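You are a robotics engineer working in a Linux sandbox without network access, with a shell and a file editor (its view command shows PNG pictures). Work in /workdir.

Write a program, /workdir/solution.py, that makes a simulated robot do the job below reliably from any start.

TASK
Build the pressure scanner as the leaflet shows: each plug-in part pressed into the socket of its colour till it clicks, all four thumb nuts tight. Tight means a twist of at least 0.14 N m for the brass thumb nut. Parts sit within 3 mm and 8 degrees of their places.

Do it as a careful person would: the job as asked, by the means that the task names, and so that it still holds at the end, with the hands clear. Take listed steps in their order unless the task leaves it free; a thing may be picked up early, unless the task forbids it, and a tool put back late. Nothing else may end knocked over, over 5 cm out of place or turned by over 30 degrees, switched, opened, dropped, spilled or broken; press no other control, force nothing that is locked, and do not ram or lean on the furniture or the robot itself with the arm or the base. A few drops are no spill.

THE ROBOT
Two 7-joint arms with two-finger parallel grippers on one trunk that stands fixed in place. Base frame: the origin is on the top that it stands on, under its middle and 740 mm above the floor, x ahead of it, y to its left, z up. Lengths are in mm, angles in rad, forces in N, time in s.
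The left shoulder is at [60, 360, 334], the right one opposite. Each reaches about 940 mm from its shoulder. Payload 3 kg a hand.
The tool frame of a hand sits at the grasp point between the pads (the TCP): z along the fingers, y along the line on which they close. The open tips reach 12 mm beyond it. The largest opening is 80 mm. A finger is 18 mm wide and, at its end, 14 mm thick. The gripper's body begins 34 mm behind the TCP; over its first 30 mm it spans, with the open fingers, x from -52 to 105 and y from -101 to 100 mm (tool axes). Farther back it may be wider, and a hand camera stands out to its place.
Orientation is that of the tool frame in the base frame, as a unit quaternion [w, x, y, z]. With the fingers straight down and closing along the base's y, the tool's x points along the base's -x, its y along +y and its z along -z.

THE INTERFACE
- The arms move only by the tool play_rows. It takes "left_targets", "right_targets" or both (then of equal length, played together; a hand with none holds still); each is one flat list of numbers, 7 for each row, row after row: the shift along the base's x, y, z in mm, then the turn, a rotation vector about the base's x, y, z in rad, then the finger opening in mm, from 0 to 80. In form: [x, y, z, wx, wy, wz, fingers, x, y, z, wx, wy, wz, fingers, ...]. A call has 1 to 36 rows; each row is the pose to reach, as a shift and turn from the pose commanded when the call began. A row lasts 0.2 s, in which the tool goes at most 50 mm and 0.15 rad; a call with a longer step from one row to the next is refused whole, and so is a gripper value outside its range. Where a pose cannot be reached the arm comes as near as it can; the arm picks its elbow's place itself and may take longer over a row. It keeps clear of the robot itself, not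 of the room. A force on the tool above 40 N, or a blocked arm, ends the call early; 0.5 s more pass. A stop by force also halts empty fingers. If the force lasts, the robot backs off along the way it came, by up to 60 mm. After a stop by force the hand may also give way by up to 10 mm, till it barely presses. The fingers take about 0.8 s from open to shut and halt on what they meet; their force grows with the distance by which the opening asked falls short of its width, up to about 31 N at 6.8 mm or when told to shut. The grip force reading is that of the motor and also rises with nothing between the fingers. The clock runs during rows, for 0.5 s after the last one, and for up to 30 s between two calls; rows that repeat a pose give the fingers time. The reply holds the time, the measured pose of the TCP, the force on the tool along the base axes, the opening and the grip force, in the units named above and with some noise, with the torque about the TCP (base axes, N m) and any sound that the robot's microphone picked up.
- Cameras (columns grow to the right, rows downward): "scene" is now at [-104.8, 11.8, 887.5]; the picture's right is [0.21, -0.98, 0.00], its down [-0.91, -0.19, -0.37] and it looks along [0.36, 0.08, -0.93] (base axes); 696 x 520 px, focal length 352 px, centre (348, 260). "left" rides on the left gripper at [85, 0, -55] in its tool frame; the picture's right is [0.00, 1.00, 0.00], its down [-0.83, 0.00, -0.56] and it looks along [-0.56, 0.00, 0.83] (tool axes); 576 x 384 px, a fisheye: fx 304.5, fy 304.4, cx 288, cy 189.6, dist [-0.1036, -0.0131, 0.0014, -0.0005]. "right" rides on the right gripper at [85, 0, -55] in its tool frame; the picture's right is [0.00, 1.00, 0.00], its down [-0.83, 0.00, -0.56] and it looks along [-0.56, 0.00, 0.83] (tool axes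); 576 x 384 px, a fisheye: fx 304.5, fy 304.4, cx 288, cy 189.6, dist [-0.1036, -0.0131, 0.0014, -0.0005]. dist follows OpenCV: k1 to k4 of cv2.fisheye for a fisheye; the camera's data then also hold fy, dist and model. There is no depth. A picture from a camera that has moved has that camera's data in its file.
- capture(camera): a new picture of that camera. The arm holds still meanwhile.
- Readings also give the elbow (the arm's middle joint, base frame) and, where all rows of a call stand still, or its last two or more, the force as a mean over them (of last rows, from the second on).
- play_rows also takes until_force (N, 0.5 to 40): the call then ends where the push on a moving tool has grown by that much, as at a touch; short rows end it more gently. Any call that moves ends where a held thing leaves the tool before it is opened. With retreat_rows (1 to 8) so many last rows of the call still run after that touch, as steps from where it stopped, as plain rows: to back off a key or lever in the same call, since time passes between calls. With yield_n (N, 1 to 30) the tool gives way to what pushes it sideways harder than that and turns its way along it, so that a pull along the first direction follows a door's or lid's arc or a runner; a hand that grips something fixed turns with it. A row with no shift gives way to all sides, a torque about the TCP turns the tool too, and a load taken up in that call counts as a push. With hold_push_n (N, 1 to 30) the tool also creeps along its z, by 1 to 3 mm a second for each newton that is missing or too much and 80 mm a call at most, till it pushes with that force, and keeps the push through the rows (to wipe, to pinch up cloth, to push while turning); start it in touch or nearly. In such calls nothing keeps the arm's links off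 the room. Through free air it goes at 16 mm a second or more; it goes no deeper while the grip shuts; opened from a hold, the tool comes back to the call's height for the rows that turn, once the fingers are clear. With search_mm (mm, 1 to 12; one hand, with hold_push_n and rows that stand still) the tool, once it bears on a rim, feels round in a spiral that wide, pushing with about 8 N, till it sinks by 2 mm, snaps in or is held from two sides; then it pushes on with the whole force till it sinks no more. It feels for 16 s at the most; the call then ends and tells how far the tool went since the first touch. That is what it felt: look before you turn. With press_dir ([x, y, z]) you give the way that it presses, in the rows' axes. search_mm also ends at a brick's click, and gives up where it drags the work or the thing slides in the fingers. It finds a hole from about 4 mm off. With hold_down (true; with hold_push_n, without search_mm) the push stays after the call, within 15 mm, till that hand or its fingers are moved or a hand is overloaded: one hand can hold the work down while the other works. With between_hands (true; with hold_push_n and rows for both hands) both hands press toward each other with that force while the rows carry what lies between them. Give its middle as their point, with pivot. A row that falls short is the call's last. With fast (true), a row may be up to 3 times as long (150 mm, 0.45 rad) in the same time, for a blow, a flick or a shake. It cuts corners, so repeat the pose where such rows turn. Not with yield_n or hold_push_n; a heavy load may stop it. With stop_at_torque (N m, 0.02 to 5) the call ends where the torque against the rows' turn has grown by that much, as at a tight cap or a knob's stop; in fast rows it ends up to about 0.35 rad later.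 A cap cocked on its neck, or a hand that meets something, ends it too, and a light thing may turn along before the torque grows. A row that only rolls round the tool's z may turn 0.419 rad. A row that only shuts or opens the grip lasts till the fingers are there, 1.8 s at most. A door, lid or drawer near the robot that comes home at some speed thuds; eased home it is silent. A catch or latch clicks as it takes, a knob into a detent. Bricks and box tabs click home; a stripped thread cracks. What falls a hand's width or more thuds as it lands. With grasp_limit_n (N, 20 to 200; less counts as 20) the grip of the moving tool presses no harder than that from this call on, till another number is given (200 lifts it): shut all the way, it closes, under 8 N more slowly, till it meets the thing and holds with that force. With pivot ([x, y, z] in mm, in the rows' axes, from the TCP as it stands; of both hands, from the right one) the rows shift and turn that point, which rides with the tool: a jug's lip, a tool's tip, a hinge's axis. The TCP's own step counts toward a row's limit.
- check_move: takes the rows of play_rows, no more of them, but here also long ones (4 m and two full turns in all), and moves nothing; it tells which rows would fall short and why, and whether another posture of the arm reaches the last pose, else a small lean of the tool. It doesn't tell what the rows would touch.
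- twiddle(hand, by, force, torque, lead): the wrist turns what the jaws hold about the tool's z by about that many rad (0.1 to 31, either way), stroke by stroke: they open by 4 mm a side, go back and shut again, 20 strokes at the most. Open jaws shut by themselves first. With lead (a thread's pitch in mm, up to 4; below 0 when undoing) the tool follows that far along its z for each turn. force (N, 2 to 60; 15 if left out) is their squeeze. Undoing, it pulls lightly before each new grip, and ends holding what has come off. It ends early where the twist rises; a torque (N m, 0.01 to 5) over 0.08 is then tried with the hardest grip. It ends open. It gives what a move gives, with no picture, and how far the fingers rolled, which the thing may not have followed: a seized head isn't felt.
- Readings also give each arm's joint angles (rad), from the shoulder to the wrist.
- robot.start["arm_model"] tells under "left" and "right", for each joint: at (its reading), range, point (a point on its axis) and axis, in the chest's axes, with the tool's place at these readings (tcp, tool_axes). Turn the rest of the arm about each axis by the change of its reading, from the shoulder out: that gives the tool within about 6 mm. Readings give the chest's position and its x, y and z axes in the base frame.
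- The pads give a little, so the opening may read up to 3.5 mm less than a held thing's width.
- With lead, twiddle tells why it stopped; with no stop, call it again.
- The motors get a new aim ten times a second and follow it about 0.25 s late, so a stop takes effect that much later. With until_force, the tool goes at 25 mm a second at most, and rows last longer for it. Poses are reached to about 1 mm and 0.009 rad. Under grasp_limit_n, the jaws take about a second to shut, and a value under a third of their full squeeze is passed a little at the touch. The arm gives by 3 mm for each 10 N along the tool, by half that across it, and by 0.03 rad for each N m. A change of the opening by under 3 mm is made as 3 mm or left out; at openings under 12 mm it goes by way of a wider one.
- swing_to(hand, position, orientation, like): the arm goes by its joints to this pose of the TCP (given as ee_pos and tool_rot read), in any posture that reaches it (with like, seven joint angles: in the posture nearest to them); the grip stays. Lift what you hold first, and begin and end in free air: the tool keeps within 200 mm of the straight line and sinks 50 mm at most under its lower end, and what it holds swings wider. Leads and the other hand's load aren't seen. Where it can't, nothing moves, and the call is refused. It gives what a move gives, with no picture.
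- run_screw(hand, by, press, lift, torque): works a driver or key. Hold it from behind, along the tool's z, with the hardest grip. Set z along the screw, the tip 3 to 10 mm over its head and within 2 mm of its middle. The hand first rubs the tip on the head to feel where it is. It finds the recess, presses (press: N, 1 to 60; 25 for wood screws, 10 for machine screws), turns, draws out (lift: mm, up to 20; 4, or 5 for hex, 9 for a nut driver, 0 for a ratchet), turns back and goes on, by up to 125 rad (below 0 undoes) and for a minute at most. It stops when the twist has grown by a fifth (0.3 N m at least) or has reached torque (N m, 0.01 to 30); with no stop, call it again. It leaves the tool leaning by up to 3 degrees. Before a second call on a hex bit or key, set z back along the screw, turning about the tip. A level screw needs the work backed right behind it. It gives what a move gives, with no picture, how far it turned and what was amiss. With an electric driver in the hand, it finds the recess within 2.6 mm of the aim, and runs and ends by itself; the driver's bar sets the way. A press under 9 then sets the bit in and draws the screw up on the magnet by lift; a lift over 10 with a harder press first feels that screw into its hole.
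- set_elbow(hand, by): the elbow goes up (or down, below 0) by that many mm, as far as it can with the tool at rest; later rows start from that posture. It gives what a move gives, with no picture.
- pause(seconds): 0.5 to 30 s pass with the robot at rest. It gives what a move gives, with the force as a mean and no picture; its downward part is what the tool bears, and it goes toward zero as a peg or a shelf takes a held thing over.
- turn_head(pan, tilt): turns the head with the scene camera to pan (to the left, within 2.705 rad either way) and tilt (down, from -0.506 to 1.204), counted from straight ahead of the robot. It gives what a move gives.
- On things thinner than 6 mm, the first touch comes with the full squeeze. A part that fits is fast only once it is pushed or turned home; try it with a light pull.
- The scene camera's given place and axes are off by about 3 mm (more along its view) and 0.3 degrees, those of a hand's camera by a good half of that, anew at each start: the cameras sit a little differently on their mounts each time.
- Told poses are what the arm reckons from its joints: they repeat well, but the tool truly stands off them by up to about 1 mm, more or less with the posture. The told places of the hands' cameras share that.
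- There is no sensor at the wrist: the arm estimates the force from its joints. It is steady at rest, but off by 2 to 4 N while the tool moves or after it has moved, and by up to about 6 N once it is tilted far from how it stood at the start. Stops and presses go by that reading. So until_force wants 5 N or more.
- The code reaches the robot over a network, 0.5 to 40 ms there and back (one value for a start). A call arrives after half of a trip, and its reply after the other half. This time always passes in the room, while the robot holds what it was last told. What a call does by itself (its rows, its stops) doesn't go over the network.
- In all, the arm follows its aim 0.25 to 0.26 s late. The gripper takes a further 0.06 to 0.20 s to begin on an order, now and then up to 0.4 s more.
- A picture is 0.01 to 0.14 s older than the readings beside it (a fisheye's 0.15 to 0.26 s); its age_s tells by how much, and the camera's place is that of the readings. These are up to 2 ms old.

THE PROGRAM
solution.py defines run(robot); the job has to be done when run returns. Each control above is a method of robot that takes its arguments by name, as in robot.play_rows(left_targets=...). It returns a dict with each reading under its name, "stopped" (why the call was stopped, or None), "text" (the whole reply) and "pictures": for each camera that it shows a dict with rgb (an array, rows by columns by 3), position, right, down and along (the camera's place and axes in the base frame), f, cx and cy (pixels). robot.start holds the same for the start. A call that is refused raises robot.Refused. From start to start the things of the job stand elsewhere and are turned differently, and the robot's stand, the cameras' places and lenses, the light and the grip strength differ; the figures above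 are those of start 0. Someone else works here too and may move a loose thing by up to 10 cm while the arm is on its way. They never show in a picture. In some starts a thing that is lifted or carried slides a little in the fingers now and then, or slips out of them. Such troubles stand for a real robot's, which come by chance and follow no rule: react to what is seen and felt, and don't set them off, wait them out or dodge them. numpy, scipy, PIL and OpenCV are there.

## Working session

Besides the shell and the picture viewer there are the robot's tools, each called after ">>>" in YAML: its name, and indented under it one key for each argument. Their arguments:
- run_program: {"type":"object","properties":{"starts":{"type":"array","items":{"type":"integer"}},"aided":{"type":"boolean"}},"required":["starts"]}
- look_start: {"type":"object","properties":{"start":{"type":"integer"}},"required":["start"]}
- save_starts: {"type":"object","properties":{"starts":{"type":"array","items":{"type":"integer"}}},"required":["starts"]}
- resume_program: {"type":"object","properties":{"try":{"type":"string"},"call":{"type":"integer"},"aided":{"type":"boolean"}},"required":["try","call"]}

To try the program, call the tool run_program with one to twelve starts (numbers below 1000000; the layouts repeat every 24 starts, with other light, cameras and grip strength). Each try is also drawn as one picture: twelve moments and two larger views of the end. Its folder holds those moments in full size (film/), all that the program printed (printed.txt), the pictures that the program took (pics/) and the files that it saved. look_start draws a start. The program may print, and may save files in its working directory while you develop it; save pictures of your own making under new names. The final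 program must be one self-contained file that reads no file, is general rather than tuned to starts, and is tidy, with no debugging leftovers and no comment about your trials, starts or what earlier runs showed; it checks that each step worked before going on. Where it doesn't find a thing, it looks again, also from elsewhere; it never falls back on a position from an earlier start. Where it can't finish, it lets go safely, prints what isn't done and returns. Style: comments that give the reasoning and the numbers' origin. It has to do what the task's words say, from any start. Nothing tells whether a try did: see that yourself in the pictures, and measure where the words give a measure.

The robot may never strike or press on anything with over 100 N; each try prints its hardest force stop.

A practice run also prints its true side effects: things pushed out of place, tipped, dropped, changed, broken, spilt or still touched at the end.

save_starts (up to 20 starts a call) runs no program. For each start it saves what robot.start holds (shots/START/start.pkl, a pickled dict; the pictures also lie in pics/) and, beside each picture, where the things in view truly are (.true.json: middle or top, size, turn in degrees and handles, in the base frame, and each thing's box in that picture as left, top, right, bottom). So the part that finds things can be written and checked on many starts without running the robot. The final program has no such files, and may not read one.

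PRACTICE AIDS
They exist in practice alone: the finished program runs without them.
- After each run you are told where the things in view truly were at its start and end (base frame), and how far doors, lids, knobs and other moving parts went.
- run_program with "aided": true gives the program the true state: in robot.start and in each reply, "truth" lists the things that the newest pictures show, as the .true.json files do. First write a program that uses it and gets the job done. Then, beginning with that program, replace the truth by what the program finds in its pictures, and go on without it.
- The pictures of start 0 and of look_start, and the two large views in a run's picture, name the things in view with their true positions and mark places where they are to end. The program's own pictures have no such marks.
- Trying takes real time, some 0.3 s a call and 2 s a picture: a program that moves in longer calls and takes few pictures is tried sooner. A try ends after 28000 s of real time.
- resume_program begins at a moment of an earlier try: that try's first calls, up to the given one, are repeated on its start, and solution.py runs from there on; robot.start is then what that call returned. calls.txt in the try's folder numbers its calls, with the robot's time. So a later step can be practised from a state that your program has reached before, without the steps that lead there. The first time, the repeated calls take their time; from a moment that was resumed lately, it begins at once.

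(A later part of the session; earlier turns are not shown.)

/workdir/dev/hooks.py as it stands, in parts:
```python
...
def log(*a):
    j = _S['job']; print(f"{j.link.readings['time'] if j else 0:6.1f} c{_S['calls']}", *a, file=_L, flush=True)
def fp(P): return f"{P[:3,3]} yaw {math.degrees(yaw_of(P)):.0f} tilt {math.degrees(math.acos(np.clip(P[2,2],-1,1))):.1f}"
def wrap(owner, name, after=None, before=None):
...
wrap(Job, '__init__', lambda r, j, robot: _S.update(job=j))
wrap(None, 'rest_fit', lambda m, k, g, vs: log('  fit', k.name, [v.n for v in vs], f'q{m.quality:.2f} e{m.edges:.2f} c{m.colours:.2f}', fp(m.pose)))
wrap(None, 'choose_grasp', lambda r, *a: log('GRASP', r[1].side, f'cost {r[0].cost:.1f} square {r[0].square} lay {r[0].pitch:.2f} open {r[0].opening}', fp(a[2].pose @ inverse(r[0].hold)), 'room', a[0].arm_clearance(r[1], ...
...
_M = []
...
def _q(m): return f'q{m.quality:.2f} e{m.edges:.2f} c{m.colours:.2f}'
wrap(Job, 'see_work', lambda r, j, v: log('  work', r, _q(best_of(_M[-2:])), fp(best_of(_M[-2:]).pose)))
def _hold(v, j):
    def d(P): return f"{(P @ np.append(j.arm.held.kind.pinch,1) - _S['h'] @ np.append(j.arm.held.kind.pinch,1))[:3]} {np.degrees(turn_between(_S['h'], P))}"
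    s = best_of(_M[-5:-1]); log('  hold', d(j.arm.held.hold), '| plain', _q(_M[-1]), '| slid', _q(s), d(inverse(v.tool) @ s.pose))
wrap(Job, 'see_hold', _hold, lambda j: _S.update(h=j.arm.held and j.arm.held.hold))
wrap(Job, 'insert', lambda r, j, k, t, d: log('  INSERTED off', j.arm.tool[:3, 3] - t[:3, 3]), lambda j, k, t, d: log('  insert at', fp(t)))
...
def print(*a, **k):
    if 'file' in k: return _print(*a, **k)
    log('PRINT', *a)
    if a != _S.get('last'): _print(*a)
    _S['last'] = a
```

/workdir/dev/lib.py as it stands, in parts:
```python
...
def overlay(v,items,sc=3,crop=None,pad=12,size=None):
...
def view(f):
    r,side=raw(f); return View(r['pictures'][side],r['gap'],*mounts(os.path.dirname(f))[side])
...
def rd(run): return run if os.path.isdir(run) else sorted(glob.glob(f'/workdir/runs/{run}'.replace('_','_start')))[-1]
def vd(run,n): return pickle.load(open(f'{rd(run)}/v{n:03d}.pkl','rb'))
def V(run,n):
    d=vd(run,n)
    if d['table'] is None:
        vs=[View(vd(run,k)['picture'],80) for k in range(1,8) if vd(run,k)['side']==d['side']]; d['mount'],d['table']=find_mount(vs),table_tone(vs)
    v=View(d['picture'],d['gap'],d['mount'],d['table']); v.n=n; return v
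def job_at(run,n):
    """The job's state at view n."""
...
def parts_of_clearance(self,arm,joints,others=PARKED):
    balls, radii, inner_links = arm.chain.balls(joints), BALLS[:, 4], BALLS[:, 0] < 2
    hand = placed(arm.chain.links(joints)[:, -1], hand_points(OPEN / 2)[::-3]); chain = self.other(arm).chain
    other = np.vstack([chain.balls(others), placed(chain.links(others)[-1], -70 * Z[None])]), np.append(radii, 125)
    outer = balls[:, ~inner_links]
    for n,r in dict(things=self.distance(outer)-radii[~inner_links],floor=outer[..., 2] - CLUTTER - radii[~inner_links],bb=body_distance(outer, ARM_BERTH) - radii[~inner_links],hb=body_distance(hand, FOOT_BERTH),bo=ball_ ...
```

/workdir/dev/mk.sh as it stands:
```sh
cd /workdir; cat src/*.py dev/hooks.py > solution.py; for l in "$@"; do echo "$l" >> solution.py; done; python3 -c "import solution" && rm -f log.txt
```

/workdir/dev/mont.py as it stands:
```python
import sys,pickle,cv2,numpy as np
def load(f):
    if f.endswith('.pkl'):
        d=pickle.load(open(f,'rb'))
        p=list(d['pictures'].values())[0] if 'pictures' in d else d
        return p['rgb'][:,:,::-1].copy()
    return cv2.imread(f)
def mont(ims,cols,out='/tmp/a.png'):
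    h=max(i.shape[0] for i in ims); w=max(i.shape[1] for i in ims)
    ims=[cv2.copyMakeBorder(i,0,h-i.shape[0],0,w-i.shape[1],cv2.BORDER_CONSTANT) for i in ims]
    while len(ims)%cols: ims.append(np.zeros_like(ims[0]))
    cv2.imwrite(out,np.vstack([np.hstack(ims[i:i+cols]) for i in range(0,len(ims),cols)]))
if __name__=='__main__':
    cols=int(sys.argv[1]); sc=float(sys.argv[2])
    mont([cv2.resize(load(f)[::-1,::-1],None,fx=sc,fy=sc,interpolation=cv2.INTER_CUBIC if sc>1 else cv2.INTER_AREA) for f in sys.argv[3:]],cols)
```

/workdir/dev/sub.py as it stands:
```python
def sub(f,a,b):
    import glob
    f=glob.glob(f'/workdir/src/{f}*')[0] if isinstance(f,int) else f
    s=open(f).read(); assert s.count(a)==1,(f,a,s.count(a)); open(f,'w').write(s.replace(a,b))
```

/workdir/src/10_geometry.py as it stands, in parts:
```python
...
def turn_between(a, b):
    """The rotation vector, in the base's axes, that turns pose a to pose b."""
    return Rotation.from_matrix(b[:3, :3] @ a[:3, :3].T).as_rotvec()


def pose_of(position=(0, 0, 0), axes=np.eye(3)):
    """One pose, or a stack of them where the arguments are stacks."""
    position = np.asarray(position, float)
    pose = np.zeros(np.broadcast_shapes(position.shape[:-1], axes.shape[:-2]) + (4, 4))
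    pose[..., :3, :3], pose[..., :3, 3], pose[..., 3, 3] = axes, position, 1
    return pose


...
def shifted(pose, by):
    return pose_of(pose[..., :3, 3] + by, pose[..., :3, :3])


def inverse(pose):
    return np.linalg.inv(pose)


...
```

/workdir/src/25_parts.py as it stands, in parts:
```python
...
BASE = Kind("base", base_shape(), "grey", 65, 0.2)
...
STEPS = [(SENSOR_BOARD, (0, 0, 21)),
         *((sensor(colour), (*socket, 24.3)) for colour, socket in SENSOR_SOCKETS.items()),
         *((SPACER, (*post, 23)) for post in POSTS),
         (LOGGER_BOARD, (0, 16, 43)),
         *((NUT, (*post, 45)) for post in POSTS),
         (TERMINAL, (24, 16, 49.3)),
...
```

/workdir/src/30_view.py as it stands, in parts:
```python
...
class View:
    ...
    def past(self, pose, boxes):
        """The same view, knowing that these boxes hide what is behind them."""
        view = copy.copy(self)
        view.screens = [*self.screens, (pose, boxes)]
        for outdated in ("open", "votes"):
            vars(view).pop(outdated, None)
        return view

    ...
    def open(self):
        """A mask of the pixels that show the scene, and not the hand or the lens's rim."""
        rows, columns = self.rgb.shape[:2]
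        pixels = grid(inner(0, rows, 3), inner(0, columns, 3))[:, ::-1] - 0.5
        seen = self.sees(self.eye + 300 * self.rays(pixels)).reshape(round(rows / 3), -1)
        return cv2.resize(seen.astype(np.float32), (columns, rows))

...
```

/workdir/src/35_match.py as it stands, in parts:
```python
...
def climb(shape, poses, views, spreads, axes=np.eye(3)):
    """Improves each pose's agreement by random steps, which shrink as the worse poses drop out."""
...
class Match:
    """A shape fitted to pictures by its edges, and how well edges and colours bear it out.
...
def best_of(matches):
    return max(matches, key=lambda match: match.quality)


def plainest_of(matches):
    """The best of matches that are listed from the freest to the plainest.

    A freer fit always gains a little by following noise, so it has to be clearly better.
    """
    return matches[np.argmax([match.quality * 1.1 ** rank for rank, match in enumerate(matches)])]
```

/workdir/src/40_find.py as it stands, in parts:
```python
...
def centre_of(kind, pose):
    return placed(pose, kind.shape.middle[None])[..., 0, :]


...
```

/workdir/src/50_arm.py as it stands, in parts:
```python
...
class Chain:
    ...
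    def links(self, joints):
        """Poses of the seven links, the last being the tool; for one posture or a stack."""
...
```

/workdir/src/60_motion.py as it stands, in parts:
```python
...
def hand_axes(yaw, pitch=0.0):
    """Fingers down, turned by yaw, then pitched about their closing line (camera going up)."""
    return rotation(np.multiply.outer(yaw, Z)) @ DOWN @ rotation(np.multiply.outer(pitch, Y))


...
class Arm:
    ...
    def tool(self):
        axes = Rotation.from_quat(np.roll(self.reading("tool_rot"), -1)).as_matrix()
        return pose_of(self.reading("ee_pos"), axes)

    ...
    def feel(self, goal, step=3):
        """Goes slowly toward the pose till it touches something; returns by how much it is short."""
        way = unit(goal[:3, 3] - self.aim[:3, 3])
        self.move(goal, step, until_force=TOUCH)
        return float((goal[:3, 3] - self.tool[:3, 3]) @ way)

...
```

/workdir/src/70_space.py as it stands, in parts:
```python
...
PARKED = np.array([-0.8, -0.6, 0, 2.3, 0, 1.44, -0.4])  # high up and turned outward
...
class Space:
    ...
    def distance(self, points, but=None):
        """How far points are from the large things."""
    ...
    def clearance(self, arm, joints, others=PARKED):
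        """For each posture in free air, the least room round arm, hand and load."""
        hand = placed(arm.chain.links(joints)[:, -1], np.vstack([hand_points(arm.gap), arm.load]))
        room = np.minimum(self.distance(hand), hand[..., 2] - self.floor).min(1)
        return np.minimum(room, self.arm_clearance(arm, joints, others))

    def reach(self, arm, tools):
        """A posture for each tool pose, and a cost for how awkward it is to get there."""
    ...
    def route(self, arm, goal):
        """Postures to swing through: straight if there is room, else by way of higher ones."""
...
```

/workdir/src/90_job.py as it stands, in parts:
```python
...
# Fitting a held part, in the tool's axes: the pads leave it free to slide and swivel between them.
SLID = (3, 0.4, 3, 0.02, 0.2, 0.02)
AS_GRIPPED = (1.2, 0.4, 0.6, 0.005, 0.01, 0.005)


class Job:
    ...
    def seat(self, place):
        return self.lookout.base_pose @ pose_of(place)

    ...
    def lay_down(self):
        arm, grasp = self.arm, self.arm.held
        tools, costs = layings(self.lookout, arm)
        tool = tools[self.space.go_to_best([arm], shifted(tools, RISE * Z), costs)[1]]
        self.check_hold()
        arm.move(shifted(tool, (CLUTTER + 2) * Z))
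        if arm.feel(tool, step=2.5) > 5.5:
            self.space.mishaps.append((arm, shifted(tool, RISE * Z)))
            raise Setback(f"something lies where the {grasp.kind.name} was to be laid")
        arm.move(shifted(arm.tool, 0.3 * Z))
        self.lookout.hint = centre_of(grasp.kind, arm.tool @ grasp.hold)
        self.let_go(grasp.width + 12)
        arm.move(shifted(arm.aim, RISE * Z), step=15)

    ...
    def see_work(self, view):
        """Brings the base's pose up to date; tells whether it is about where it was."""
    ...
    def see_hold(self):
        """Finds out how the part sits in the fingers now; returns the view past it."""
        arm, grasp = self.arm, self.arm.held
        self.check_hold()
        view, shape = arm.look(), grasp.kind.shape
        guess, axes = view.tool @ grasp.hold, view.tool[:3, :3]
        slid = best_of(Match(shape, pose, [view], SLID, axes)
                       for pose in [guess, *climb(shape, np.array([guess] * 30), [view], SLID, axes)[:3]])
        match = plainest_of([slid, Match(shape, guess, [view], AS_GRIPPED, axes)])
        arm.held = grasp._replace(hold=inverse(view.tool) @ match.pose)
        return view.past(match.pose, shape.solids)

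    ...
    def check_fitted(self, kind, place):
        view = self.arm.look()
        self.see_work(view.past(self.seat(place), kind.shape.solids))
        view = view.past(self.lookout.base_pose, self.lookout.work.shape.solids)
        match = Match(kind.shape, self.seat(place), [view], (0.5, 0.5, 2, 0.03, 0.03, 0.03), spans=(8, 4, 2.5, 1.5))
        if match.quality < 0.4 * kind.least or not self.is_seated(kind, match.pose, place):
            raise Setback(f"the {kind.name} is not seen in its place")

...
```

View /tmp/a.png

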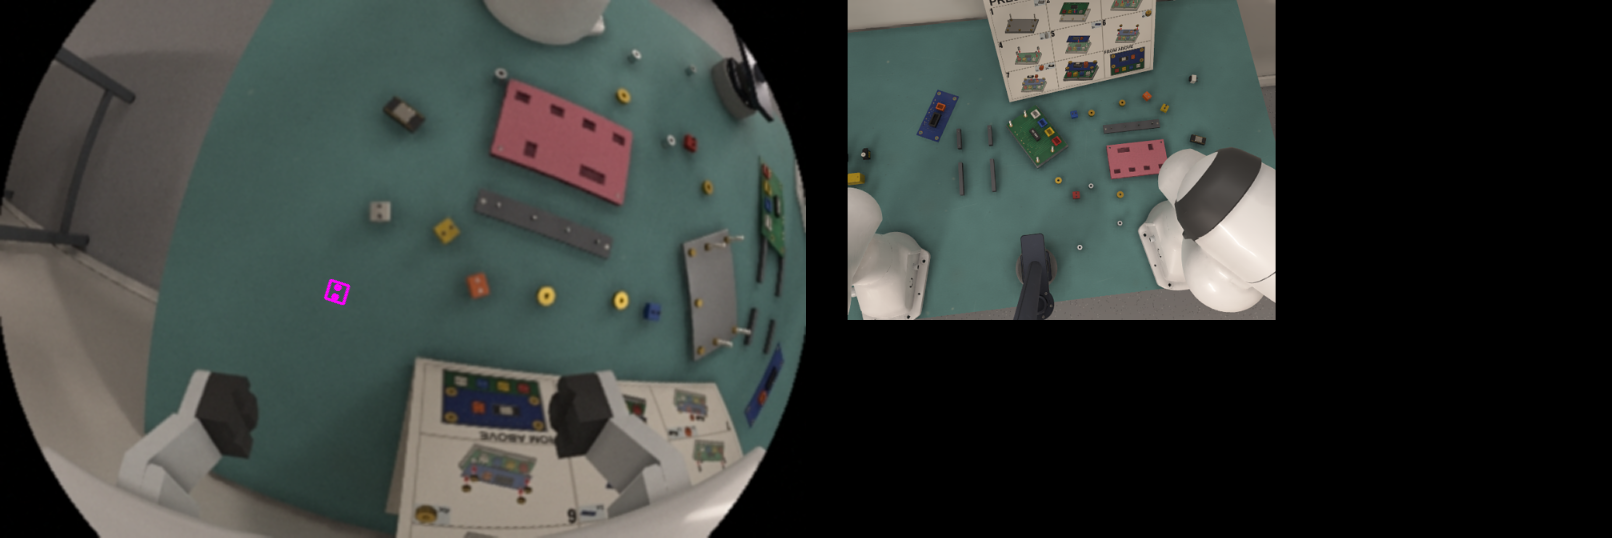

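```bash
cd /workdir && cat > /tmp/e.py <<'E'
exec(open('/workdir/dev/sub.py').read())
sub(90,'''SLID = (3, 0.4, 3, 0.02, 0.2, 0.02)
AS_GRIPPED = (1.2, 0.4, 0.6, 0.005, 0.01, 0.005)
''','''# One picture cannot tell a slide along x from one along z, so it is taken to be along z, downward.
SLID = (0.05, 0.4, 3, 0.02, 0.2, 0.02)
''')
sub(90,'''        if arm.feel(tool, step=2.5) > 5.5:''','''        if arm.feel(shifted(tool, -8 * Z), step=2) > 8 + 5.5:  # the lowest rail is 6 high''')
sub(90,'''        slid = best_of(Match(shape, pose, [view], SLID, axes)
                       for pose in [guess, *climb(shape, np.array([guess] * 30), [view], SLID, axes)[:3]])
        match = plainest_of([slid, Match(shape, guess, [view], AS_GRIPPED, axes)])
        arm.held = grasp._replace(hold=inverse(view.tool) @ match.pose)
        return view.past(match.pose, shape.solids)''','''        match = best_of(Match(shape, pose, [view], SLID, axes)
                        for pose in [guess, *climb(shape, np.array([guess] * 30), [view], SLID, axes)[:3]])
        if distance(match.pose, guess) > 1.5 or np.linalg.norm(turn_between(match.pose, guess)) > 0.06:
            arm.held = grasp._replace(hold=inverse(view.tool) @ match.pose)
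        return view.past(match.pose, shape.solids)''')
sub(90,'''        self.see_work(view.past(self.seat(place), kind.shape.solids))
''','')
h='/workdir/dev/hooks.py'
s=open(h).read(); a=s.index('def _hold(v, j):'); b=s.index("wrap(Job, 'see_hold'")
s=s[:a]+'''def _true(kind, pose):
    c = centre_of(kind, pose); T = [t for t in _S.get('truth') or [] if kind.name.split()[0] in t['name']]
    return min(T, key=lambda t: np.linalg.norm(t['centre'] - c)) if T else None
def _hold(v, j):
    k = j.arm.held.kind
    def d(P): return f"{(P @ np.append(k.pinch,1) - _S['h'] @ np.append(k.pinch,1))[:3]} {np.degrees(turn_between(_S['h'], P))}"
    s = best_of(_M[-4:]); t = _true(k, v.tool @ _S['h'])
    log('  hold', k.name, 'ADOPTED' if j.arm.held.hold is not _S['h'] else '', _q(s), d(inverse(v.tool) @ s.pose), t and f"TRUE {(t['centre'] - centre_of(k, v.tool @ _S['h'])) @ v.tool[:3, :3]} tilt {t['tilt']}")
'''+s[b:]
s=s.replace('''c{m.colours:.2f}', fp(m.pose)))''','''c{m.colours:.2f}', fp(m.pose), _err(k, m.pose)))
def _err(k, P):
    t = _true(k, P); return f"ERR {centre_of(k, P) - t['centre']} tilt {t['tilt']}" if t else \'\'''')
open(h,'w').write(s)
E
python3 /tmp/e.py; sh dev/mk.sh "STEPS=STEPS[:10]" "ATTEMPTS=4"
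```

```text
(no output)
```

>>> run_program:
  starts: [5,1,2,6]
  aided: true

```text
start 5: the program ran to its end; ended at 338 s after 200 calls; force stops 0; side effects: none; picture: runs/026_start5/film.png
truly, at the start (base frame, mm): scanner base middle [344.0, -33.0, 28.0], turned 30.0 degrees; sensor board middle [155.0, 126.0, 16.0], turned -4.0 degrees; logger board middle [440.0, 234.0, 6.0], turned -26.0 degrees; steel spacer middle [189.0, -160.0, 10.0], turned 43.0 degrees; steel spacer middle [85.0, -220.0, 10.0], turned 25.0 degrees; steel spacer middle [206.0, -384.0, 10.0], turned 112.0 degrees; steel spacer middle [37.0, -111.0, 10.0], turned 5.0 degrees; red pressure sensor middle [170.0, -119.0, 12.0], turned -3.0 degrees; yellow pressure sensor middle [385.0, -393.0, 12.0], turned 145.0 degrees; blue pressure sensor middle [395.0, -142.0, 12.0], turned -82.0 degrees; white pressure sensor middle [386.0, -458.0, 12.0], turned -163.0 degrees; controller module middle [284.0, -466.0, 8.0], turned 67.0 degrees; terminal block middle [425.0, -350.0, 10.0], turned -56.0 degrees; brass thumb nut middle [159.0, -233.0, 6.0], turned -94.0 degrees; brass thumb nut middle [394.0, -190.0, 6.0], turned 43.0 degrees; brass thumb nut middle [415.0, -279.0, 6.0], turned 171.0 degrees
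truly, at the end (base frame, mm): scanner base middle [345.0, -33.0, 28.0], turned 30.0 degrees; sensor board middle [344.0, -33.0, 29.0], turned 30.0 degrees; logger board middle [440.0, 234.0, 6.0], turned -26.0 degrees; steel spacer middle [189.0, -160.0, 10.0], turned 43.0 degrees; steel spacer middle [85.0, -220.0, 10.0], turned 25.0 degrees; steel spacer middle [206.0, -384.0, 10.0], turned 112.0 degrees; steel spacer middle [37.0, -111.0, 10.0], turned 5.0 degrees; red pressure sensor middle [170.0, -119.0, 12.0], turned -3.0 degrees; yellow pressure sensor middle [385.0, -393.0, 12.0], turned 145.0 degrees; blue pressure sensor middle [374.0, -52.0, 37.0], turned -150.0 degrees; white pressure sensor middle [402.0, -36.0, 37.0], turned -149.0 degrees; controller module middle [284.0, -466.0, 8.0], turned 67.0 degrees; terminal block middle [425.0, -350.0, 10.0], turned -56.0 degrees; brass thumb nut middle [159.0, -233.0, 6.0], turned -94.0 degrees; brass thumb nut middle [394.0, -190.0, 6.0], turned 43.0 degrees; brass thumb nut middle [415.0, -279.0, 6.0], turned 171.0 degrees
Trying again: the blue sensor is not seen in its place.
Trying again: there is no free way for the arm.
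Stopped, as no blue sensor is to be found. Not done: blue sensor, yellow sensor, red sensor, spacer, spacer, spacer, spacer, logger board.

start 1: the program ran to its end; ended at 362 s after 209 calls; force stops 0; side effects: none; picture: runs/026_start1/film.png
truly, at the start (base frame, mm): scanner base middle [300.0, -80.0, 28.0], turned -90.0 degrees; sensor board middle [150.0, 168.0, 8.0], turned 116.0 degrees; logger board middle [454.0, 215.0, 6.0], turned -89.0 degrees; steel spacer middle [334.0, -181.0, 10.0], turned 55.0 degrees; steel spacer middle [406.0, -111.0, 10.0], turned 121.0 degrees; steel spacer middle [395.0, -444.0, 10.0], turned -155.0 degrees; yellow pressure sensor middle [78.0, -230.0, 12.0], turned -24.0 degrees; blue pressure sensor middle [254.0, 22.0, 12.0], turned -84.0 degrees; white pressure sensor middle [421.0, -151.0, 12.0], turned -166.0 degrees; controller module middle [418.0, -261.0, 8.0], turned 32.0 degrees; terminal block middle [34.0, -175.0, 10.0], turned 89.0 degrees; brass thumb nut middle [187.0, -159.0, 6.0], turned 92.0 degrees; brass thumb nut middle [95.0, 1.0, 6.0], turned -155.0 degrees; brass thumb nut middle [178.0, -223.0, 6.0], turned -172.0 degrees; brass thumb nut middle [410.0, -192.0, 6.0], turned -9.0 degrees; leaflet middle [584.0, -122.0, 133.0], turned -82.0 degrees
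truly, at the end (base frame, mm): scanner base middle [300.0, -80.0, 28.0], turned -90.0 degrees; sensor board middle [300.0, -80.0, 29.0], turned -90.0 degrees; logger board middle [454.0, 215.0, 6.0], turned -89.0 degrees; steel spacer middle [334.0, -181.0, 10.0], turned 55.0 degrees; steel spacer middle [76.0, -111.0, 10.0], turned 119.0 degrees; steel spacer middle [406.0, -111.0, 10.0], turned 121.0 degrees; steel spacer middle [395.0, -444.0, 10.0], turned -155.0 degrees; red pressure sensor middle [56.0, -72.0, 12.0], turned 145.0 degrees; yellow pressure sensor middle [78.0, -230.0, 12.0], turned -24.0 degrees; blue pressure sensor middle [268.0, -96.0, 37.0], turned 90.0 degrees; white pressure sensor middle [268.0, -128.0, 37.0], turned 91.0 degrees; controller module middle [418.0, -261.0, 8.0], turned 32.0 degrees; terminal block middle [34.0, -175.0, 10.0], turned 89.0 degrees; brass thumb nut middle [187.0, -159.0, 6.0], turned 92.0 degrees; brass thumb nut middle [95.0, 1.0, 6.0], turned -155.0 degrees; brass thumb nut middle [178.0, -223.0, 6.0], turned -172.0 degrees
Trying again: the sensor board did not go home.
Trying again: the sensor board is not seen in its place.
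Trying again: the blue sensor has shifted in the fingers.
Trying again: the blue sensor is no longer where it was.
Trying again: the blue sensor is not seen in its place.
Stopped, as no blue sensor is to be found. Not done: blue sensor, yellow sensor, red sensor, spacer, spacer, spacer, spacer, logger board.

start 2: the program ran to its end; ended at 437 s after 281 calls; force stops 0; side effects: none; picture: runs/026_start2/film.png
truly, at the start (base frame, mm): scanner base middle [280.0, -84.0, 28.0], turned -90.0 degrees; sensor board middle [141.0, 153.0, 15.0], turned 27.0 degrees; logger board middle [375.0, 170.0, 20.0], turned -91.0 degrees; steel spacer middle [103.0, 24.0, 10.0], turned 107.0 degrees; steel spacer middle [293.0, -402.0, 10.0], turned -28.0 degrees; steel spacer middle [178.0, -51.0, 10.0], turned -179.0 degrees; steel spacer middle [100.0, -144.0, 10.0], turned 180.0 degrees; red pressure sensor middle [309.0, -368.0, 9.0], turned -45.0 degrees; yellow pressure sensor middle [373.0, -448.0, 12.0], turned -171.0 degrees; blue pressure sensor middle [374.0, 49.0, 12.0], turned -100.0 degrees; white pressure sensor middle [367.0, -155.0, 12.0], turned -138.0 degrees; controller module middle [424.0, -261.0, 8.0], turned -73.0 degrees; terminal block middle [320.0, -219.0, 8.0], turned 165.0 degrees; brass thumb nut middle [313.0, 139.0, 6.0], turned -77.0 degrees; brass thumb nut middle [155.0, -167.0, 6.0], turned -76.0 degrees; brass thumb nut middle [153.0, -265.0, 6.0], turned 60.0 degrees
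truly, at the end (base frame, mm): scanner base middle [280.0, -84.0, 28.0], turned -90.0 degrees; sensor board middle [281.0, -84.0, 29.0], turned -90.0 degrees; logger board middle [375.0, 170.0, 20.0], turned -91.0 degrees; steel spacer middle [103.0, 24.0, 10.0], turned 107.0 degrees; steel spacer middle [293.0, -402.0, 10.0], turned -28.0 degrees; steel spacer middle [178.0, -51.0, 10.0], turned -179.0 degrees; steel spacer middle [100.0, -144.0, 10.0], turned 180.0 degrees; red pressure sensor middle [309.0, -368.0, 9.0], turned -45.0 degrees; yellow pressure sensor middle [373.0, -448.0, 12.0], turned -171.0 degrees; blue pressure sensor middle [374.0, 49.0, 12.0], turned -100.0 degrees; white pressure sensor middle [478.0, 287.0, 9.0], turned -12.0 degrees; controller module middle [424.0, -261.0, 8.0], turned -73.0 degrees; terminal block middle [320.0, -219.0, 8.0], turned 165.0 degrees; brass thumb nut middle [313.0, 139.0, 6.0], turned -77.0 degrees; brass thumb nut middle [155.0, -167.0, 6.0], turned -76.0 degrees; brass thumb nut middle [153.0, -265.0, 6.0], turned 60.0 degrees
Trying again: the white sensor has shifted in the fingers.
Trying again: the white sensor cannot be gripped squarely.
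Stopped, as there were too many setbacks. Not done: white sensor, blue sensor, yellow sensor, red sensor, spacer, spacer, spacer, spacer, logger board.

start 6: the program ran to its end; ended at 142 s after 86 calls; force stops 0; side effects: none; picture: runs/026_start6/film.png
truly, at the start (base frame, mm): scanner base middle [370.0, 48.0, 28.0], turned -94.0 degrees; sensor board middle [242.0, 228.0, 22.0], turned -97.0 degrees; logger board middle [370.0, 269.0, 20.0], turned -96.0 degrees; steel spacer middle [283.0, 60.0, 10.0], turned -56.0 degrees; steel spacer middle [368.0, -225.0, 6.0], turned -84.0 degrees; steel spacer middle [147.0, -242.0, 10.0], turned -159.0 degrees; steel spacer middle [207.0, -65.0, 10.0], turned 79.0 degrees; red pressure sensor middle [176.0, 54.0, 12.0], turned 84.0 degrees; yellow pressure sensor middle [63.0, -113.0, 12.0], turned 31.0 degrees; blue pressure sensor middle [288.0, -80.0, 12.0], turned 47.0 degrees; white pressure sensor middle [100.0, 73.0, 12.0], turned -99.0 degrees; controller module middle [510.0, -324.0, 8.0], turned 22.0 degrees; terminal block middle [436.0, -268.0, 10.0], turned 30.0 degrees; brass thumb nut middle [201.0, 18.0, 6.0], turned 8.0 degrees; brass thumb nut middle [273.0, -31.0, 6.0], turned -25.0 degrees; brass thumb nut middle [175.0, 188.0, 6.0], turned 84.0 degrees
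truly, at the end (base frame, mm): scanner base middle [370.0, 48.0, 28.0], turned -94.0 degrees; sensor board middle [370.0, 48.0, 29.0], turned -94.0 degrees; logger board middle [370.0, 269.0, 20.0], turned -96.0 degrees; steel spacer middle [283.0, 60.0, 10.0], turned -56.0 degrees; steel spacer middle [368.0, -225.0, 6.0], turned -84.0 degrees; steel spacer middle [147.0, -242.0, 10.0], turned -159.0 degrees; steel spacer middle [207.0, -65.0, 10.0], turned 79.0 degrees; red pressure sensor middle [176.0, 54.0, 12.0], turned 84.0 degrees; yellow pressure sensor middle [63.0, -113.0, 12.0], turned 31.0 degrees; blue pressure sensor middle [288.0, -80.0, 12.0], turned 47.0 degrees; white pressure sensor middle [100.0, 73.0, 12.0], turned -99.0 degrees; controller module middle [510.0, -324.0, 8.0], turned 22.0 degrees; terminal block middle [436.0, -268.0, 10.0], turned 30.0 degrees; brass thumb nut middle [201.0, 18.0, 6.0], turned 8.0 degrees; brass thumb nut middle [273.0, -31.0, 6.0], turned -25.0 degrees; brass thumb nut middle [175.0, 188.0, 6.0], turned 84.0 degrees
Trying again: the arm finds no way.
Trying again: there is no free way for the arm.
Trying again: the arm finds no way.
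Stopped, as there were too many setbacks. Not done: white sensor, blue sensor, yellow sensor, red sensor, spacer, spacer, spacer, spacer, logger board.
```

```bash
cd /workdir; cat > dev/lg <<'E'
#!/usr/bin/env python3
# lg RUN [from_call to_call] [-a all calls] [-g regex]
import sys,re,glob
a=sys.argv[1:]; al='-a' in a; a=[x for x in a if x!='-a']; g=None
if '-g' in a: i=a.index('-g'); g=a[i+1]; del a[i:i+2]
ds=sorted(glob.glob('/workdir/runs/'+(a[0].replace('_','_start') if '_' in a[0] else a[0]+'_*')),key=lambda d:int(d.split('start')[1])); lo,hi=(int(a[1]),int(a[2])) if len(a)>2 else (0,1e9)
for d in ds:
  for l in open(d+'/log.txt'):
    m=re.match(r'\s*[\d.]+ c(\d+) (.*)',l)
    if not m:
        if not g: print(l.rstrip())
        continue
    c,t=int(m.group(1)),m.group(2)
    if not lo<=c<=hi: continue
    if g:
        if not re.search(g,t): continue
    elif not al and (t.startswith('  view') or t.startswith('PRINT') or (t.startswith('   .') and 'STOP' not in t and 'HEARD' not in t)): continue
    t=re.sub(r'stopped in row \d+ \(\w+ hand\): ','',t).replace('the force on the tool changed by as much as was asked','touch').replace("{'until_force': 6}",'uf'); t=re.sub(r'; the commanded po\w*','',t)
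    print((d.split('start')[1]+':' if len(ds)>1 else '')+f'c{c}',re.sub(r'\[ ','[',re.sub(' +',' ',t)).strip()[:190])
E
chmod +x dev/lg; dev/lg 026 -g 'hold |seated|INSERTED|work|!!'
```

```text
1:c36 hold sensor board q0.32 e0.54 c0.60 [-0.1 0.1 0.2] [0.1 0.4 -0.2] TRUE [0.2 1.5 0.5] tilt 0
1:c36 work True q0.25 e0.37 c0.69 [296.2 -81.7 -4.1] yaw -88 tilt 0.1
1:c40 !! insert Setback the sensor board did not go home
1:c43 hold sensor board q0.31 e0.51 c0.61 [-0.1 0. -0. ] [0.6 2. 0.1] TRUE [0.2 0.7 0.6] tilt 2
1:c43 work True q0.51 e0.68 c0.74 [298.5 -81.3 0.2] yaw -90 tilt 0.2
1:c48 INSERTED off [0.3 2.1 -0.3]
1:c51 !! check_fitted Setback the sensor board is not seen in its place
1:c57 seated True q0.51 e0.67 c0.76 [-1.8 1.8 -0.8] yaw -0 tilt 0.1
1:c72 hold white sensor q0.37 e0.57 c0.64 [0.1 -0.1 0.8] [0.2 -2.3 -0.5] TRUE [0.8 -1.6 -0.5] tilt 0
1:c72 work True q0.33 e0.60 c0.56 [300.3 -79.3 -0.4] yaw -89 tilt 0.2
1:c77 INSERTED off [-0.1 -1. 0.2]
1:c80 seated True q0.52 e0.65 c0.81 [-0.5 0.8 -1.7] yaw 0 tilt 0.8
1:c95 hold blue sensor ADOPTED q0.30 e0.52 c0.59 [-0.8 0.2 3.4] [0.1 42.3 -0.4] TRUE [-1.1 -1.1 -3. ] tilt 2
1:c95 work True q0.31 e0.62 c0.50 [301.8 -78.6 -0.5] yaw -90 tilt 0.1
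1:c95 !! line_up Setback the blue sensor has shifted in the fingers
1:c115 !! pick Setback the blue sensor is no longer where it was
1:c147 hold blue sensor q0.39 e0.52 c0.74 [-0.1 -0.2 0.5] [-0. 2.4 0.2] TRUE [-1.5 -0.8 0.5] tilt 0
1:c147 work True q0.26 e0.55 c0.46 [299.8 -79.3 0.1] yaw -90 tilt 0.1
1:c152 INSERTED off [0. -0.2 0.5]
1:c155 !! check_fitted Setback the blue sensor is not seen in its place
1:c208 !! install Impasse no blue sensor is to be found
2:c34 hold sensor board q0.42 e0.56 c0.75 [-0.2 0. -0. ] [0.1 0.2 -0.2] TRUE [0. -0.1 0.1] tilt 0
2:c34 work True q0.61 e0.66 c0.92 [281. -84.5 0. ] yaw -89 tilt 0.0
2:c39 INSERTED off [-0.9 0.1 0.2]
2:c42 seated True q0.68 e0.72 c0.96 [-0. 0.1 -0. ] yaw -0 tilt 0.1
2:c70 hold white sensor ADOPTED q0.23 e0.43 c0.52 [0.3 -0.7 -1.9] [1.7 -18.9 0.8] TRUE [-3.4 -1.1 -0.1] tilt 0
2:c70 work True q0.37 e0.65 c0.57 [279. -83.7 -0.4] yaw -90 tilt 0.1
2:c70 !! line_up Setback the white sensor has shifted in the fingers
2:c138 !! install Setback the white sensor cannot be gripped squarely
2:c208 !! install Setback the white sensor cannot be gripped squarely
2:c278 !! install Setback the white sensor cannot be gripped squarely
5:c35 hold sensor board q0.29 e0.61 c0.48 [0.1 0.1 0.7] [0.2 -0.2 -0.2] TRUE [0.5 0.3 0.7] tilt 0
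5:c35 work True q0.58 e0.66 c0.87 [343.5 -32.9 0.2] yaw 30 tilt 0.3
5:c39 INSERTED off [1. 0.1 0.5]
5:c42 seated True q0.42 e0.66 c0.64 [0.6 0.6 0.5] yaw -0 tilt 0.4
5:c56 hold white sensor ADOPTED q0.29 e0.55 c0.53 [-0.1 -0.1 2.6] [0.4 0.7 1.2] TRUE [1.6 -0.5 1.4] tilt 1
5:c56 work True q0.37 e0.60 c0.62 [344.7 -32.1 0.1] yaw 30 tilt 0.0
5:c61 INSERTED off [1.2 0.2 -1.1]
5:c64 seated True q0.49 e0.63 c0.78 [-0. 0.3 0.6] yaw 1 tilt 0.8
5:c80 hold blue sensor q0.48 e0.58 c0.82 [-0. -0.1 1.4] [0.6 1.7 1.6] TRUE [2. 0.3 0.2] tilt 0
5:c80 work True q0.31 e0.58 c0.54 [345.3 -31.9 0.1] yaw 30 tilt 0.1
5:c85 INSERTED off [0.5 -0. 0.4]
5:c88 !! check_fitted Setback the blue sensor is not seen in its place
5:c143 !! install Setback there is no free way for the arm
5:c197 !! install Impasse no blue sensor is to be found
6:c34 hold sensor board q0.32 e0.68 c0.47 [0. -0.1 0.5] [0.1 -0.1 -0.5] TRUE [0.9 1.8 1.2] tilt 0
6:c34 work True q0.49 e0.57 c0.86 [369.4 48.9 0.2] yaw -94 tilt 0.0
6:c39 INSERTED off [-0.5 -0.7 0.7]
6:c42 seated True q0.53 e0.62 c0.84 [-1. -0.2 0.9] yaw -0 tilt 0.3
6:c49 !! call Refused it found no way there; nothing moved
6:c50 !! call Refused it found no way there; nothing moved
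6:c51 !! call Refused it found no way there; nothing moved
6:c52 !! call Refused it found no way there; nothing moved
6:c52 !! call Refused it found no way there; nothing moved
6:c52 !! call Refused it found no way there; nothing moved
6:c52 !! pick Setback the arm finds no way
6:c57 !! install Setback there is no free way for the arm
6:c59 !! install Setback there is no free way for the arm
6:c67 !! call Refused it found no way there; nothing moved
6:c68 !! call Refused it found no way there; nothing moved
6:c69 !! call Refused it found no way there; nothing moved
6:c70 !! call Refused it found no way there; nothing moved
6:c70 !! call Refused it found no way there; nothing moved
6:c70 !! call Refused it found no way there; nothing moved
6:c70 !! pick Setback the arm finds no way
```

```bash
cd /workdir && cat >> dev/lib.py <<'E'
import re
def vn(run,c):
    return [int(m.group(2)) for m in re.finditer(r' c(\d+) +view (\d+)',open(rd(run)+'/log.txt').read()) if int(m.group(1))<=c][-1]
def kind_at(run,n): return STEPS[vd(run,n)['done']][0]
E
cat > /tmp/p.py <<'E'
exec(open('/workdir/dev/lib.py').read())
ims=[]
for r,c in (('026_1',72),('026_1',95),('026_1',147),('026_2',70),('026_5',56),('026_5',80)):
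    n=vn(r,c); v=V(r,n); d=vd(r,n); k=kind_at(r,n); ims.append(overlay(v,[(k.shape,v.tool@d['hold'])],crop=1,size=400,pad=25)); print(d['mount'][:3,3],d['side'])
mont(ims,3)
E
python3 /tmp/p.py; dev/lg 026_2 43 140 | grep -v "fit base"
```

```text
[-2.89  1.91  1.85] left
[-2.89  1.91  1.85] left
[ 0.43 -0.49  1.23] right
[ 0.31  0.06 -1.79] left
[-0.12 -0.31  1.16] right
[-0.12 -0.31  1.16] right
c51 fit white sensor [14, 15] q0.00 e0.14 c-0.54 [114.6 28. 11.8] yaw 99 tilt 90.8 ERR [-263.9 178.8 -0.4] tilt 0
c58 fit white sensor [16, 17] q0.55 e0.73 c0.76 [364.8 -153.6 -0.1] yaw 42 tilt 0.0 ERR [-2.2 1.4 0.1] tilt 0
c58 GRASP left cost 0.0 square True lay 0.00 open 26.0 [364.8 -153.6 19.4] yaw 132 tilt 180.0 room [109.6]
c62 fit white sensor [16, 17, 18] q0.56 e0.71 c0.80 [364.3 -154.1 -0.2] yaw 41 tilt 0.0 ERR [-2.7 0.9 0.1] tilt 0
c70 hold white sensor ADOPTED q0.23 e0.43 c0.52 [0.3 -0.7 -1.9] [1.7 -18.9 0.8] TRUE [-3.4 -1.1 -0.1] tilt 0
c70 work True q0.37 e0.65 c0.57 [279. -83.7 -0.4] yaw -90 tilt 0.1
c70 !! line_up Setback the white sensor has shifted in the fingers
c70 STEP 1 white sensor (48, -32, 24.3)
c75 . play_ l [478.3 275.7 20.1] F [-0.1 -0.6 1.2] gap 17.3 uf STOP touch now l
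c83 fit white sensor [20, 21] q0.54 e0.74 c0.73 [478.5 276.2 8.8] yaw 78 tilt 90.0 ERR [-2.5 0.6 -0.2] tilt 90
c83 GRASP left cost 13.2 square False lay 0.00 open 32.5 [490.5 273.6 14.8] yaw -102 tilt 180.0 room [88.]
c86 fit white sensor [20, 21, 22] q0.52 e0.69 c0.75 [478.8 276. 8.8] yaw 78 tilt 90.0 ERR [-2.2 0.5 -0.2] tilt 90
c95 . play_ l [473.4 263.1 14.5] F [0.2 -1.7 1.6] gap 23.4 uf STOP touch now l
c103 fit white sensor [23, 24] q0.54 e0.72 c0.75 [474.2 276.1 8.8] yaw -12 tilt 90.0 ERR [-2.5 1.2 -0.2] tilt 90
c103 GRASP left cost 12.6 square False lay -0.00 open 23.0 [471.2 263. 14.8] yaw -102 tilt 180.0 room [94.9]
c108 fit white sensor [23, 24, 25] q0.52 e0.69 c0.76 [474.7 275.8 8.8] yaw -13 tilt 89.9 ERR [-2. 0.8 -0.2] tilt 90
c117 . play_ l [461.5 277.3 14.8] F [0.7 0.1 1.3] gap 17.3 uf STOP touch now l
c124 fit white sensor [26, 27] q0.49 e0.68 c0.71 [473.3 275. 8.8] yaw -101 tilt 90.0 ERR [-1.7 -0.6 -0.2] tilt 90
c124 GRASP left cost 13.2 square False lay 0.00 open 32.5 [461.3 277.4 14.8] yaw -101 tilt 180.0 room [38.7]
c127 fit white sensor [26, 27, 28] q0.49 e0.67 c0.74 [473.7 274.8 8.8] yaw -102 tilt 90.0 ERR [-1.3 -0.7 -0.2] tilt 90
c135 . play_ l [477.1 286.7 14.7] F [-1.7 -0.7 1.1] gap 23.8 uf STOP touch now l
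c138 !! install Setback the white sensor cannot be gripped squarely
c138 STEP 1 white sensor (48, -32, 24.3)
```

View /tmp/a.png

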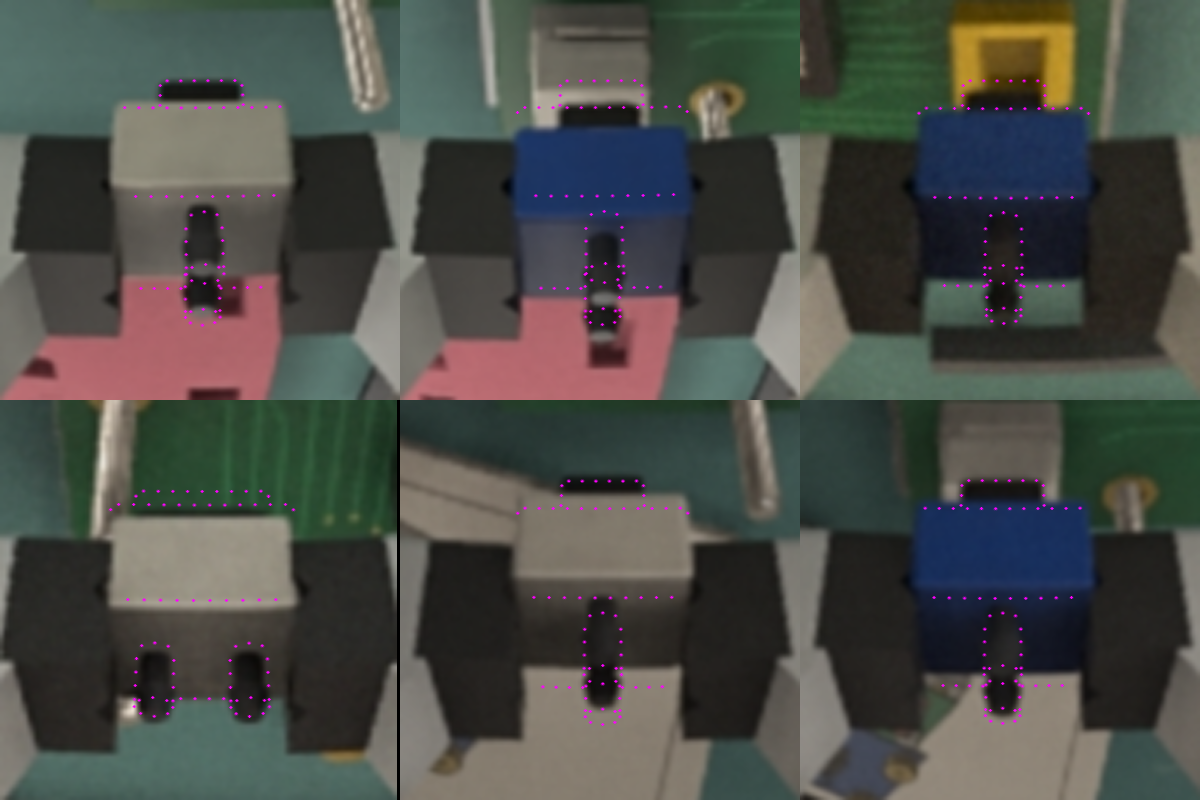

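```bash
cd /workdir && cat > /tmp/p.py <<'E'
exec(open('/workdir/dev/lib.py').read())
ims=[]
for r,c in (('026_1',51),('026_1',155),('026_5',88)):
    n=vn(r,c); v=V(r,n); j=job_at(r,n); k,place=j.to_do[0]; W=j.lookout.work.shape,j.lookout.base_pose
    v2=v.past(W[1],W[0].solids)
    m=Match(k.shape, j.seat(place), [v2], (0.5, 0.5, 2, 0.03, 0.03, 0.03), spans=(8, 4, 2.5, 1.5)); print(m.quality,m.edges,m.colours,(inverse(j.seat(place))@m.pose)[:3,3])
    ims.append(overlay(v2,[(k.shape,j.seat(place)),(k.shape,m.pose)],crop=1,size=400,pad=35))
r='026_1'; n=vn(r,36); v=V(r,n); j=job_at(r,n); ims.append(overlay(v,[(BASE.shape,j.lookout.base_pose),(BASE.shape,vd(r,n+1)['things']['base'])],crop=1,size=400))
mont(ims,4)
E
python3 /tmp/p.py; dev/lg 026_1 82 95 -a; dev/lg 026_6 43 60 -a
```

```text
0.0 0.6844526041901065 -0.6950932531943125 [-0.55 -0.39  0.27]
0.0 0.6215742502813819 0.0 [-0.41 -0.82 -0.15]
0.0 0.5334101839465619 0.0 [-0.12  0.27 -0.84]
c82 view 21 left [254.8 16.7 194.3]
c83 . swing l [253.6 28.4 93.3] F [-0.4 -2.2 0.2] gap 22.2
c84 view 22 left [252.1 111.4 147.2]
c84 fit blue sensor [21, 22] q0.38 e0.56 c0.68 [254.6 23.1 -0.1] yaw -85 tilt 0.0 ERR [0.6 1.1 0.1] tilt 0
c84 GRASP left cost 0.0 square True lay 0.00 open 26.0 [254.6 23.1 19.4] yaw 95 tilt 180.0 room [56.7]
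c85 . play_ l [253.6 28.4 93.1] F [-0.5 -2.2 0.2] gap 26.2
c86 . swing l [255. 23. 69.5] F [-1.1 -0.2 2.5] gap 26.2
c87 view 23 left [245.3 105.3 123.7]
c87 fit blue sensor [21, 22, 23] q0.42 e0.59 c0.71 [254.5 20.8 -1.9] yaw -85 tilt 2.8 ERR [0.6 -0.6 -1.6] tilt 0
c88 . play_ l [255.5 22.2 45.6] F [0.2 0.4 -0.9] gap 26.2
c89 . play_ l [255.8 21.2 17.9] F [0.1 0.2 1.9] gap 26.2 uf
c90 . play_ l [255.3 21.6 17.9] F [0.5 -1.4 0.8] gap 17.2
c91 . play_ l [254.7 22.2 67.9] F [0.5 -1.7 -2.5] gap 17.2
c92 . swing l [255. 21.7 93.2] F [0.6 -1. 0. ] gap 17.2
c93 . swing l [269.4 -96.1 113.4] F [-0.5 -0.2 0.2] gap 17.2
c94 . swing l [268.6 -95.8 89. ] F [0.3 -1.8 0.9] gap 17.2
c95 view 24 left [266.2 -12.7 143. ]
c95 hold blue sensor ADOPTED q0.30 e0.52 c0.59 [-0.8 0.2 3.4] [0.1 42.3 -0.4] TRUE [-1.1 -1.1 -3. ] tilt 2
c95 work True q0.31 e0.62 c0.50 [301.8 -78.6 -0.5] yaw -90 tilt 0.1
c95 !! line_up Setback the blue sensor has shifted in the fingers
c95 PRINT Trying again: the blue sensor has shifted in the fingers.
c95 STEP 2 blue sensor (16, -32, 24.3)
c43 . swing r [128.3 100.9 111.5] F [2.6 -0.4 -1.5] gap 40.5
c44 view 13 right [100.8 73.7 204.8]
c45 . swing r [111.8 88.1 100.1] F [2.1 -0.2 1.2] gap 40.5
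c46 view 14 right [65.9 42.4 177.7]
c46 fit white sensor [13, 14] q0.59 e0.71 c0.83 [99.7 74.1 0. ] yaw -99 tilt 0.0 ERR [-0.3 1.1 0.3] tilt 0
c46 GRASP left cost 0.0 square True lay 0.00 open 26.0 [99.7 74.1 19.5] yaw -99 tilt 180.0 room [31.6]
c47 . play_ l [317.9 624.4 466.9] F [-0.4 0. 1.2] gap 25.5
c48 . swing r [316.7 -625.6 467.1] F [2.1 0.3 -1. ] gap 40.5
c49 . swing l [318.2 624.6 526.5] F [-0.9 0.3 -1.3] gap 25.5
c49 !! call Refused it found no way there; nothing moved
c50 . swing l [467.4 394.2 196.3] F [-1.3 1.6 -0.4] gap 25.5
c50 !! call Refused it found no way there; nothing moved
c51 . swing l [353.4 192.3 77.2] F [-1.4 0.4 0. ] gap 25.5
c51 !! call Refused it found no way there; nothing moved
c52 . swing l [237.3 114.9 56. ] F [0.8 0.7 -0.3] gap 25.5
c52 !! call Refused it found no way there; nothing moved
c52 !! call Refused it found no way there; nothing moved
c52 !! call Refused it found no way there; nothing moved
c52 !! pick Setback the arm finds no way
c52 PRINT Trying again: the arm finds no way.
c53 . play_ l [237.1 114.2 85. ] F [-1. 0.3 -0.3] gap 25.5 uf
c53 STEP 1 white sensor (48, -32, 24.3)
c54 . swing l [237.1 114.2 144.9] F [-1.4 0.5 -0.5] gap 25.5
c55 . swing l [128.1 45.8 163.8] F [-0.1 2. -0.2] gap 25.5
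c56 . swing l [128.1 46.5 103.9] F [-0.4 1.8 0.6] gap 25.5
c57 view 15 left [100.3 72.6 196.9]
c57 !! install Setback there is no free way for the arm
c57 PRINT Trying again: there is no free way for the arm.
c57 STEP 1 white sensor (48, -32, 24.3)
c58 . swing l [128. 46.5 103.9] F [-0.4 1.6 0.6] gap 25.5
c59 view 16 left [100.3 72.6 196.9]
c59 !! install Setback there is no free way for the arm
c59 PRINT Trying again: there is no free way for the arm.
c59 STEP 1 white sensor (48, -32, 24.3)
c60 . swing l [128. 46.5 103.9] F [-0.4 1.6 0.6] gap 25.5
```

View /tmp/a.png

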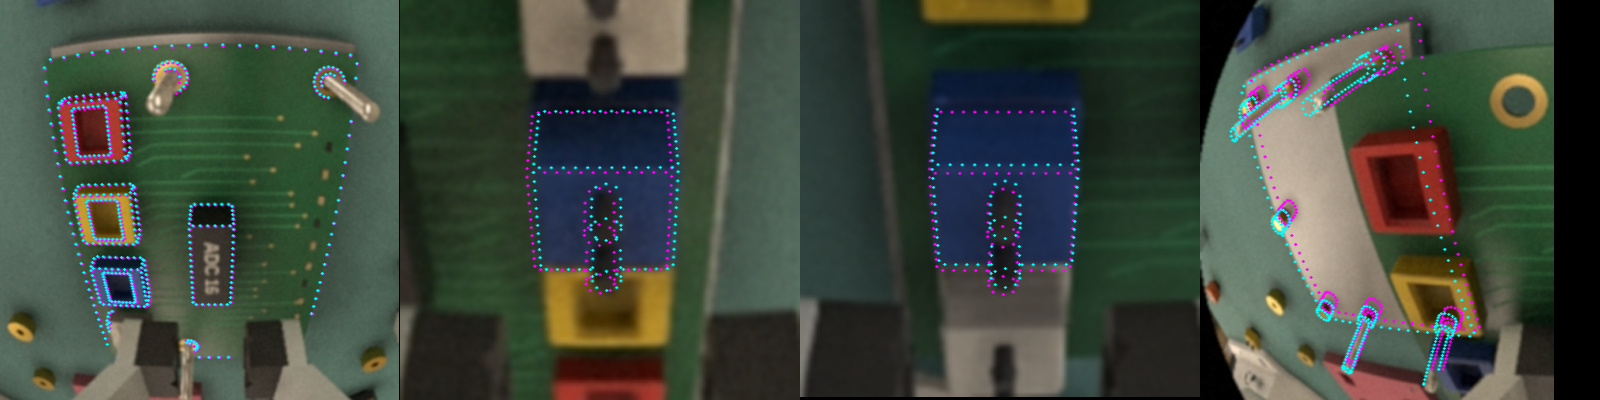

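```bash
cd /workdir && sed -n '50,62p' runs/026_start6/calls.txt | cut -c1-260; cat > /tmp/p.py <<'E'
exec(open('/workdir/dev/lib.py').read())
r='026_6'; j=job_at(r,14); sp=j.space; R,L=sp.arms
T=pose_of([99.7,74.1,69.5],hand_axes(np.radians([81.])))
q,c=sp.reach(L,T); print(q,c)
st=sp.route(L,q[0]); print(st)
Q=np.linspace(st[-2],st[-1],33)[26:]; parts_of_clearance(sp,L,Q); print(Q); P=L.chain.links(Q)[:,-1]; print(P[:,:3,3],P[:,:3,2])
j=job_at(r,15); sp=j.space; R,L=sp.arms; print(L.joints)
Q=np.linspace(L.joints,PARKED,12); parts_of_clearance(sp,L,Q); print(sp.clearance(L,Q))
E
python3 /tmp/p.py
```

```text
50 90.2 s swing_to
51 92.4 s swing_to
52 93.5 s swing_to
53 96.9 s play_rows
54 100.8 s swing_to
55 106.3 s swing_to
56 107.3 s swing_to
57 107.8 s capture
58 109.7 s swing_to
59 110.2 s capture
60 112.0 s swing_to
61 112.5 s capture
62 116.4 s swing_to
[[-0.33  0.46  1.38  2.92 -1.32  0.47 -2.54]] [4.72]Traceback (most recent call last):
  File "/tmp/p.py", line 5, in <module>
    st=sp.route(L,q[0]); print(st)
  File "/workdir/src/70_space.py", line 111, in route
    raise Setback("there is no free way for the arm")
Setback: there is no free way for the arm
```

```bash
cd /workdir && sed -i 's/^st=sp.route/j.link.readings["right_joint angles"]=PARKED; st=sp.route/' /tmp/p.py; python3 /tmp/p.py
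```

```text
[[-0.33  0.46  1.38  2.92 -1.32  0.47 -2.54]] [4.72]Traceback (most recent call last):
  File "/tmp/p.py", line 5, in <module>
    j.link.readings["right_joint angles"]=PARKED; st=sp.route(L,q[0]); print(st)
                                                     ~~~~~~~~^^^^^^^^
  File "/workdir/src/70_space.py", line 111, in route
    raise Setback("there is no free way for the arm")
Setback: there is no free way for the arm
```

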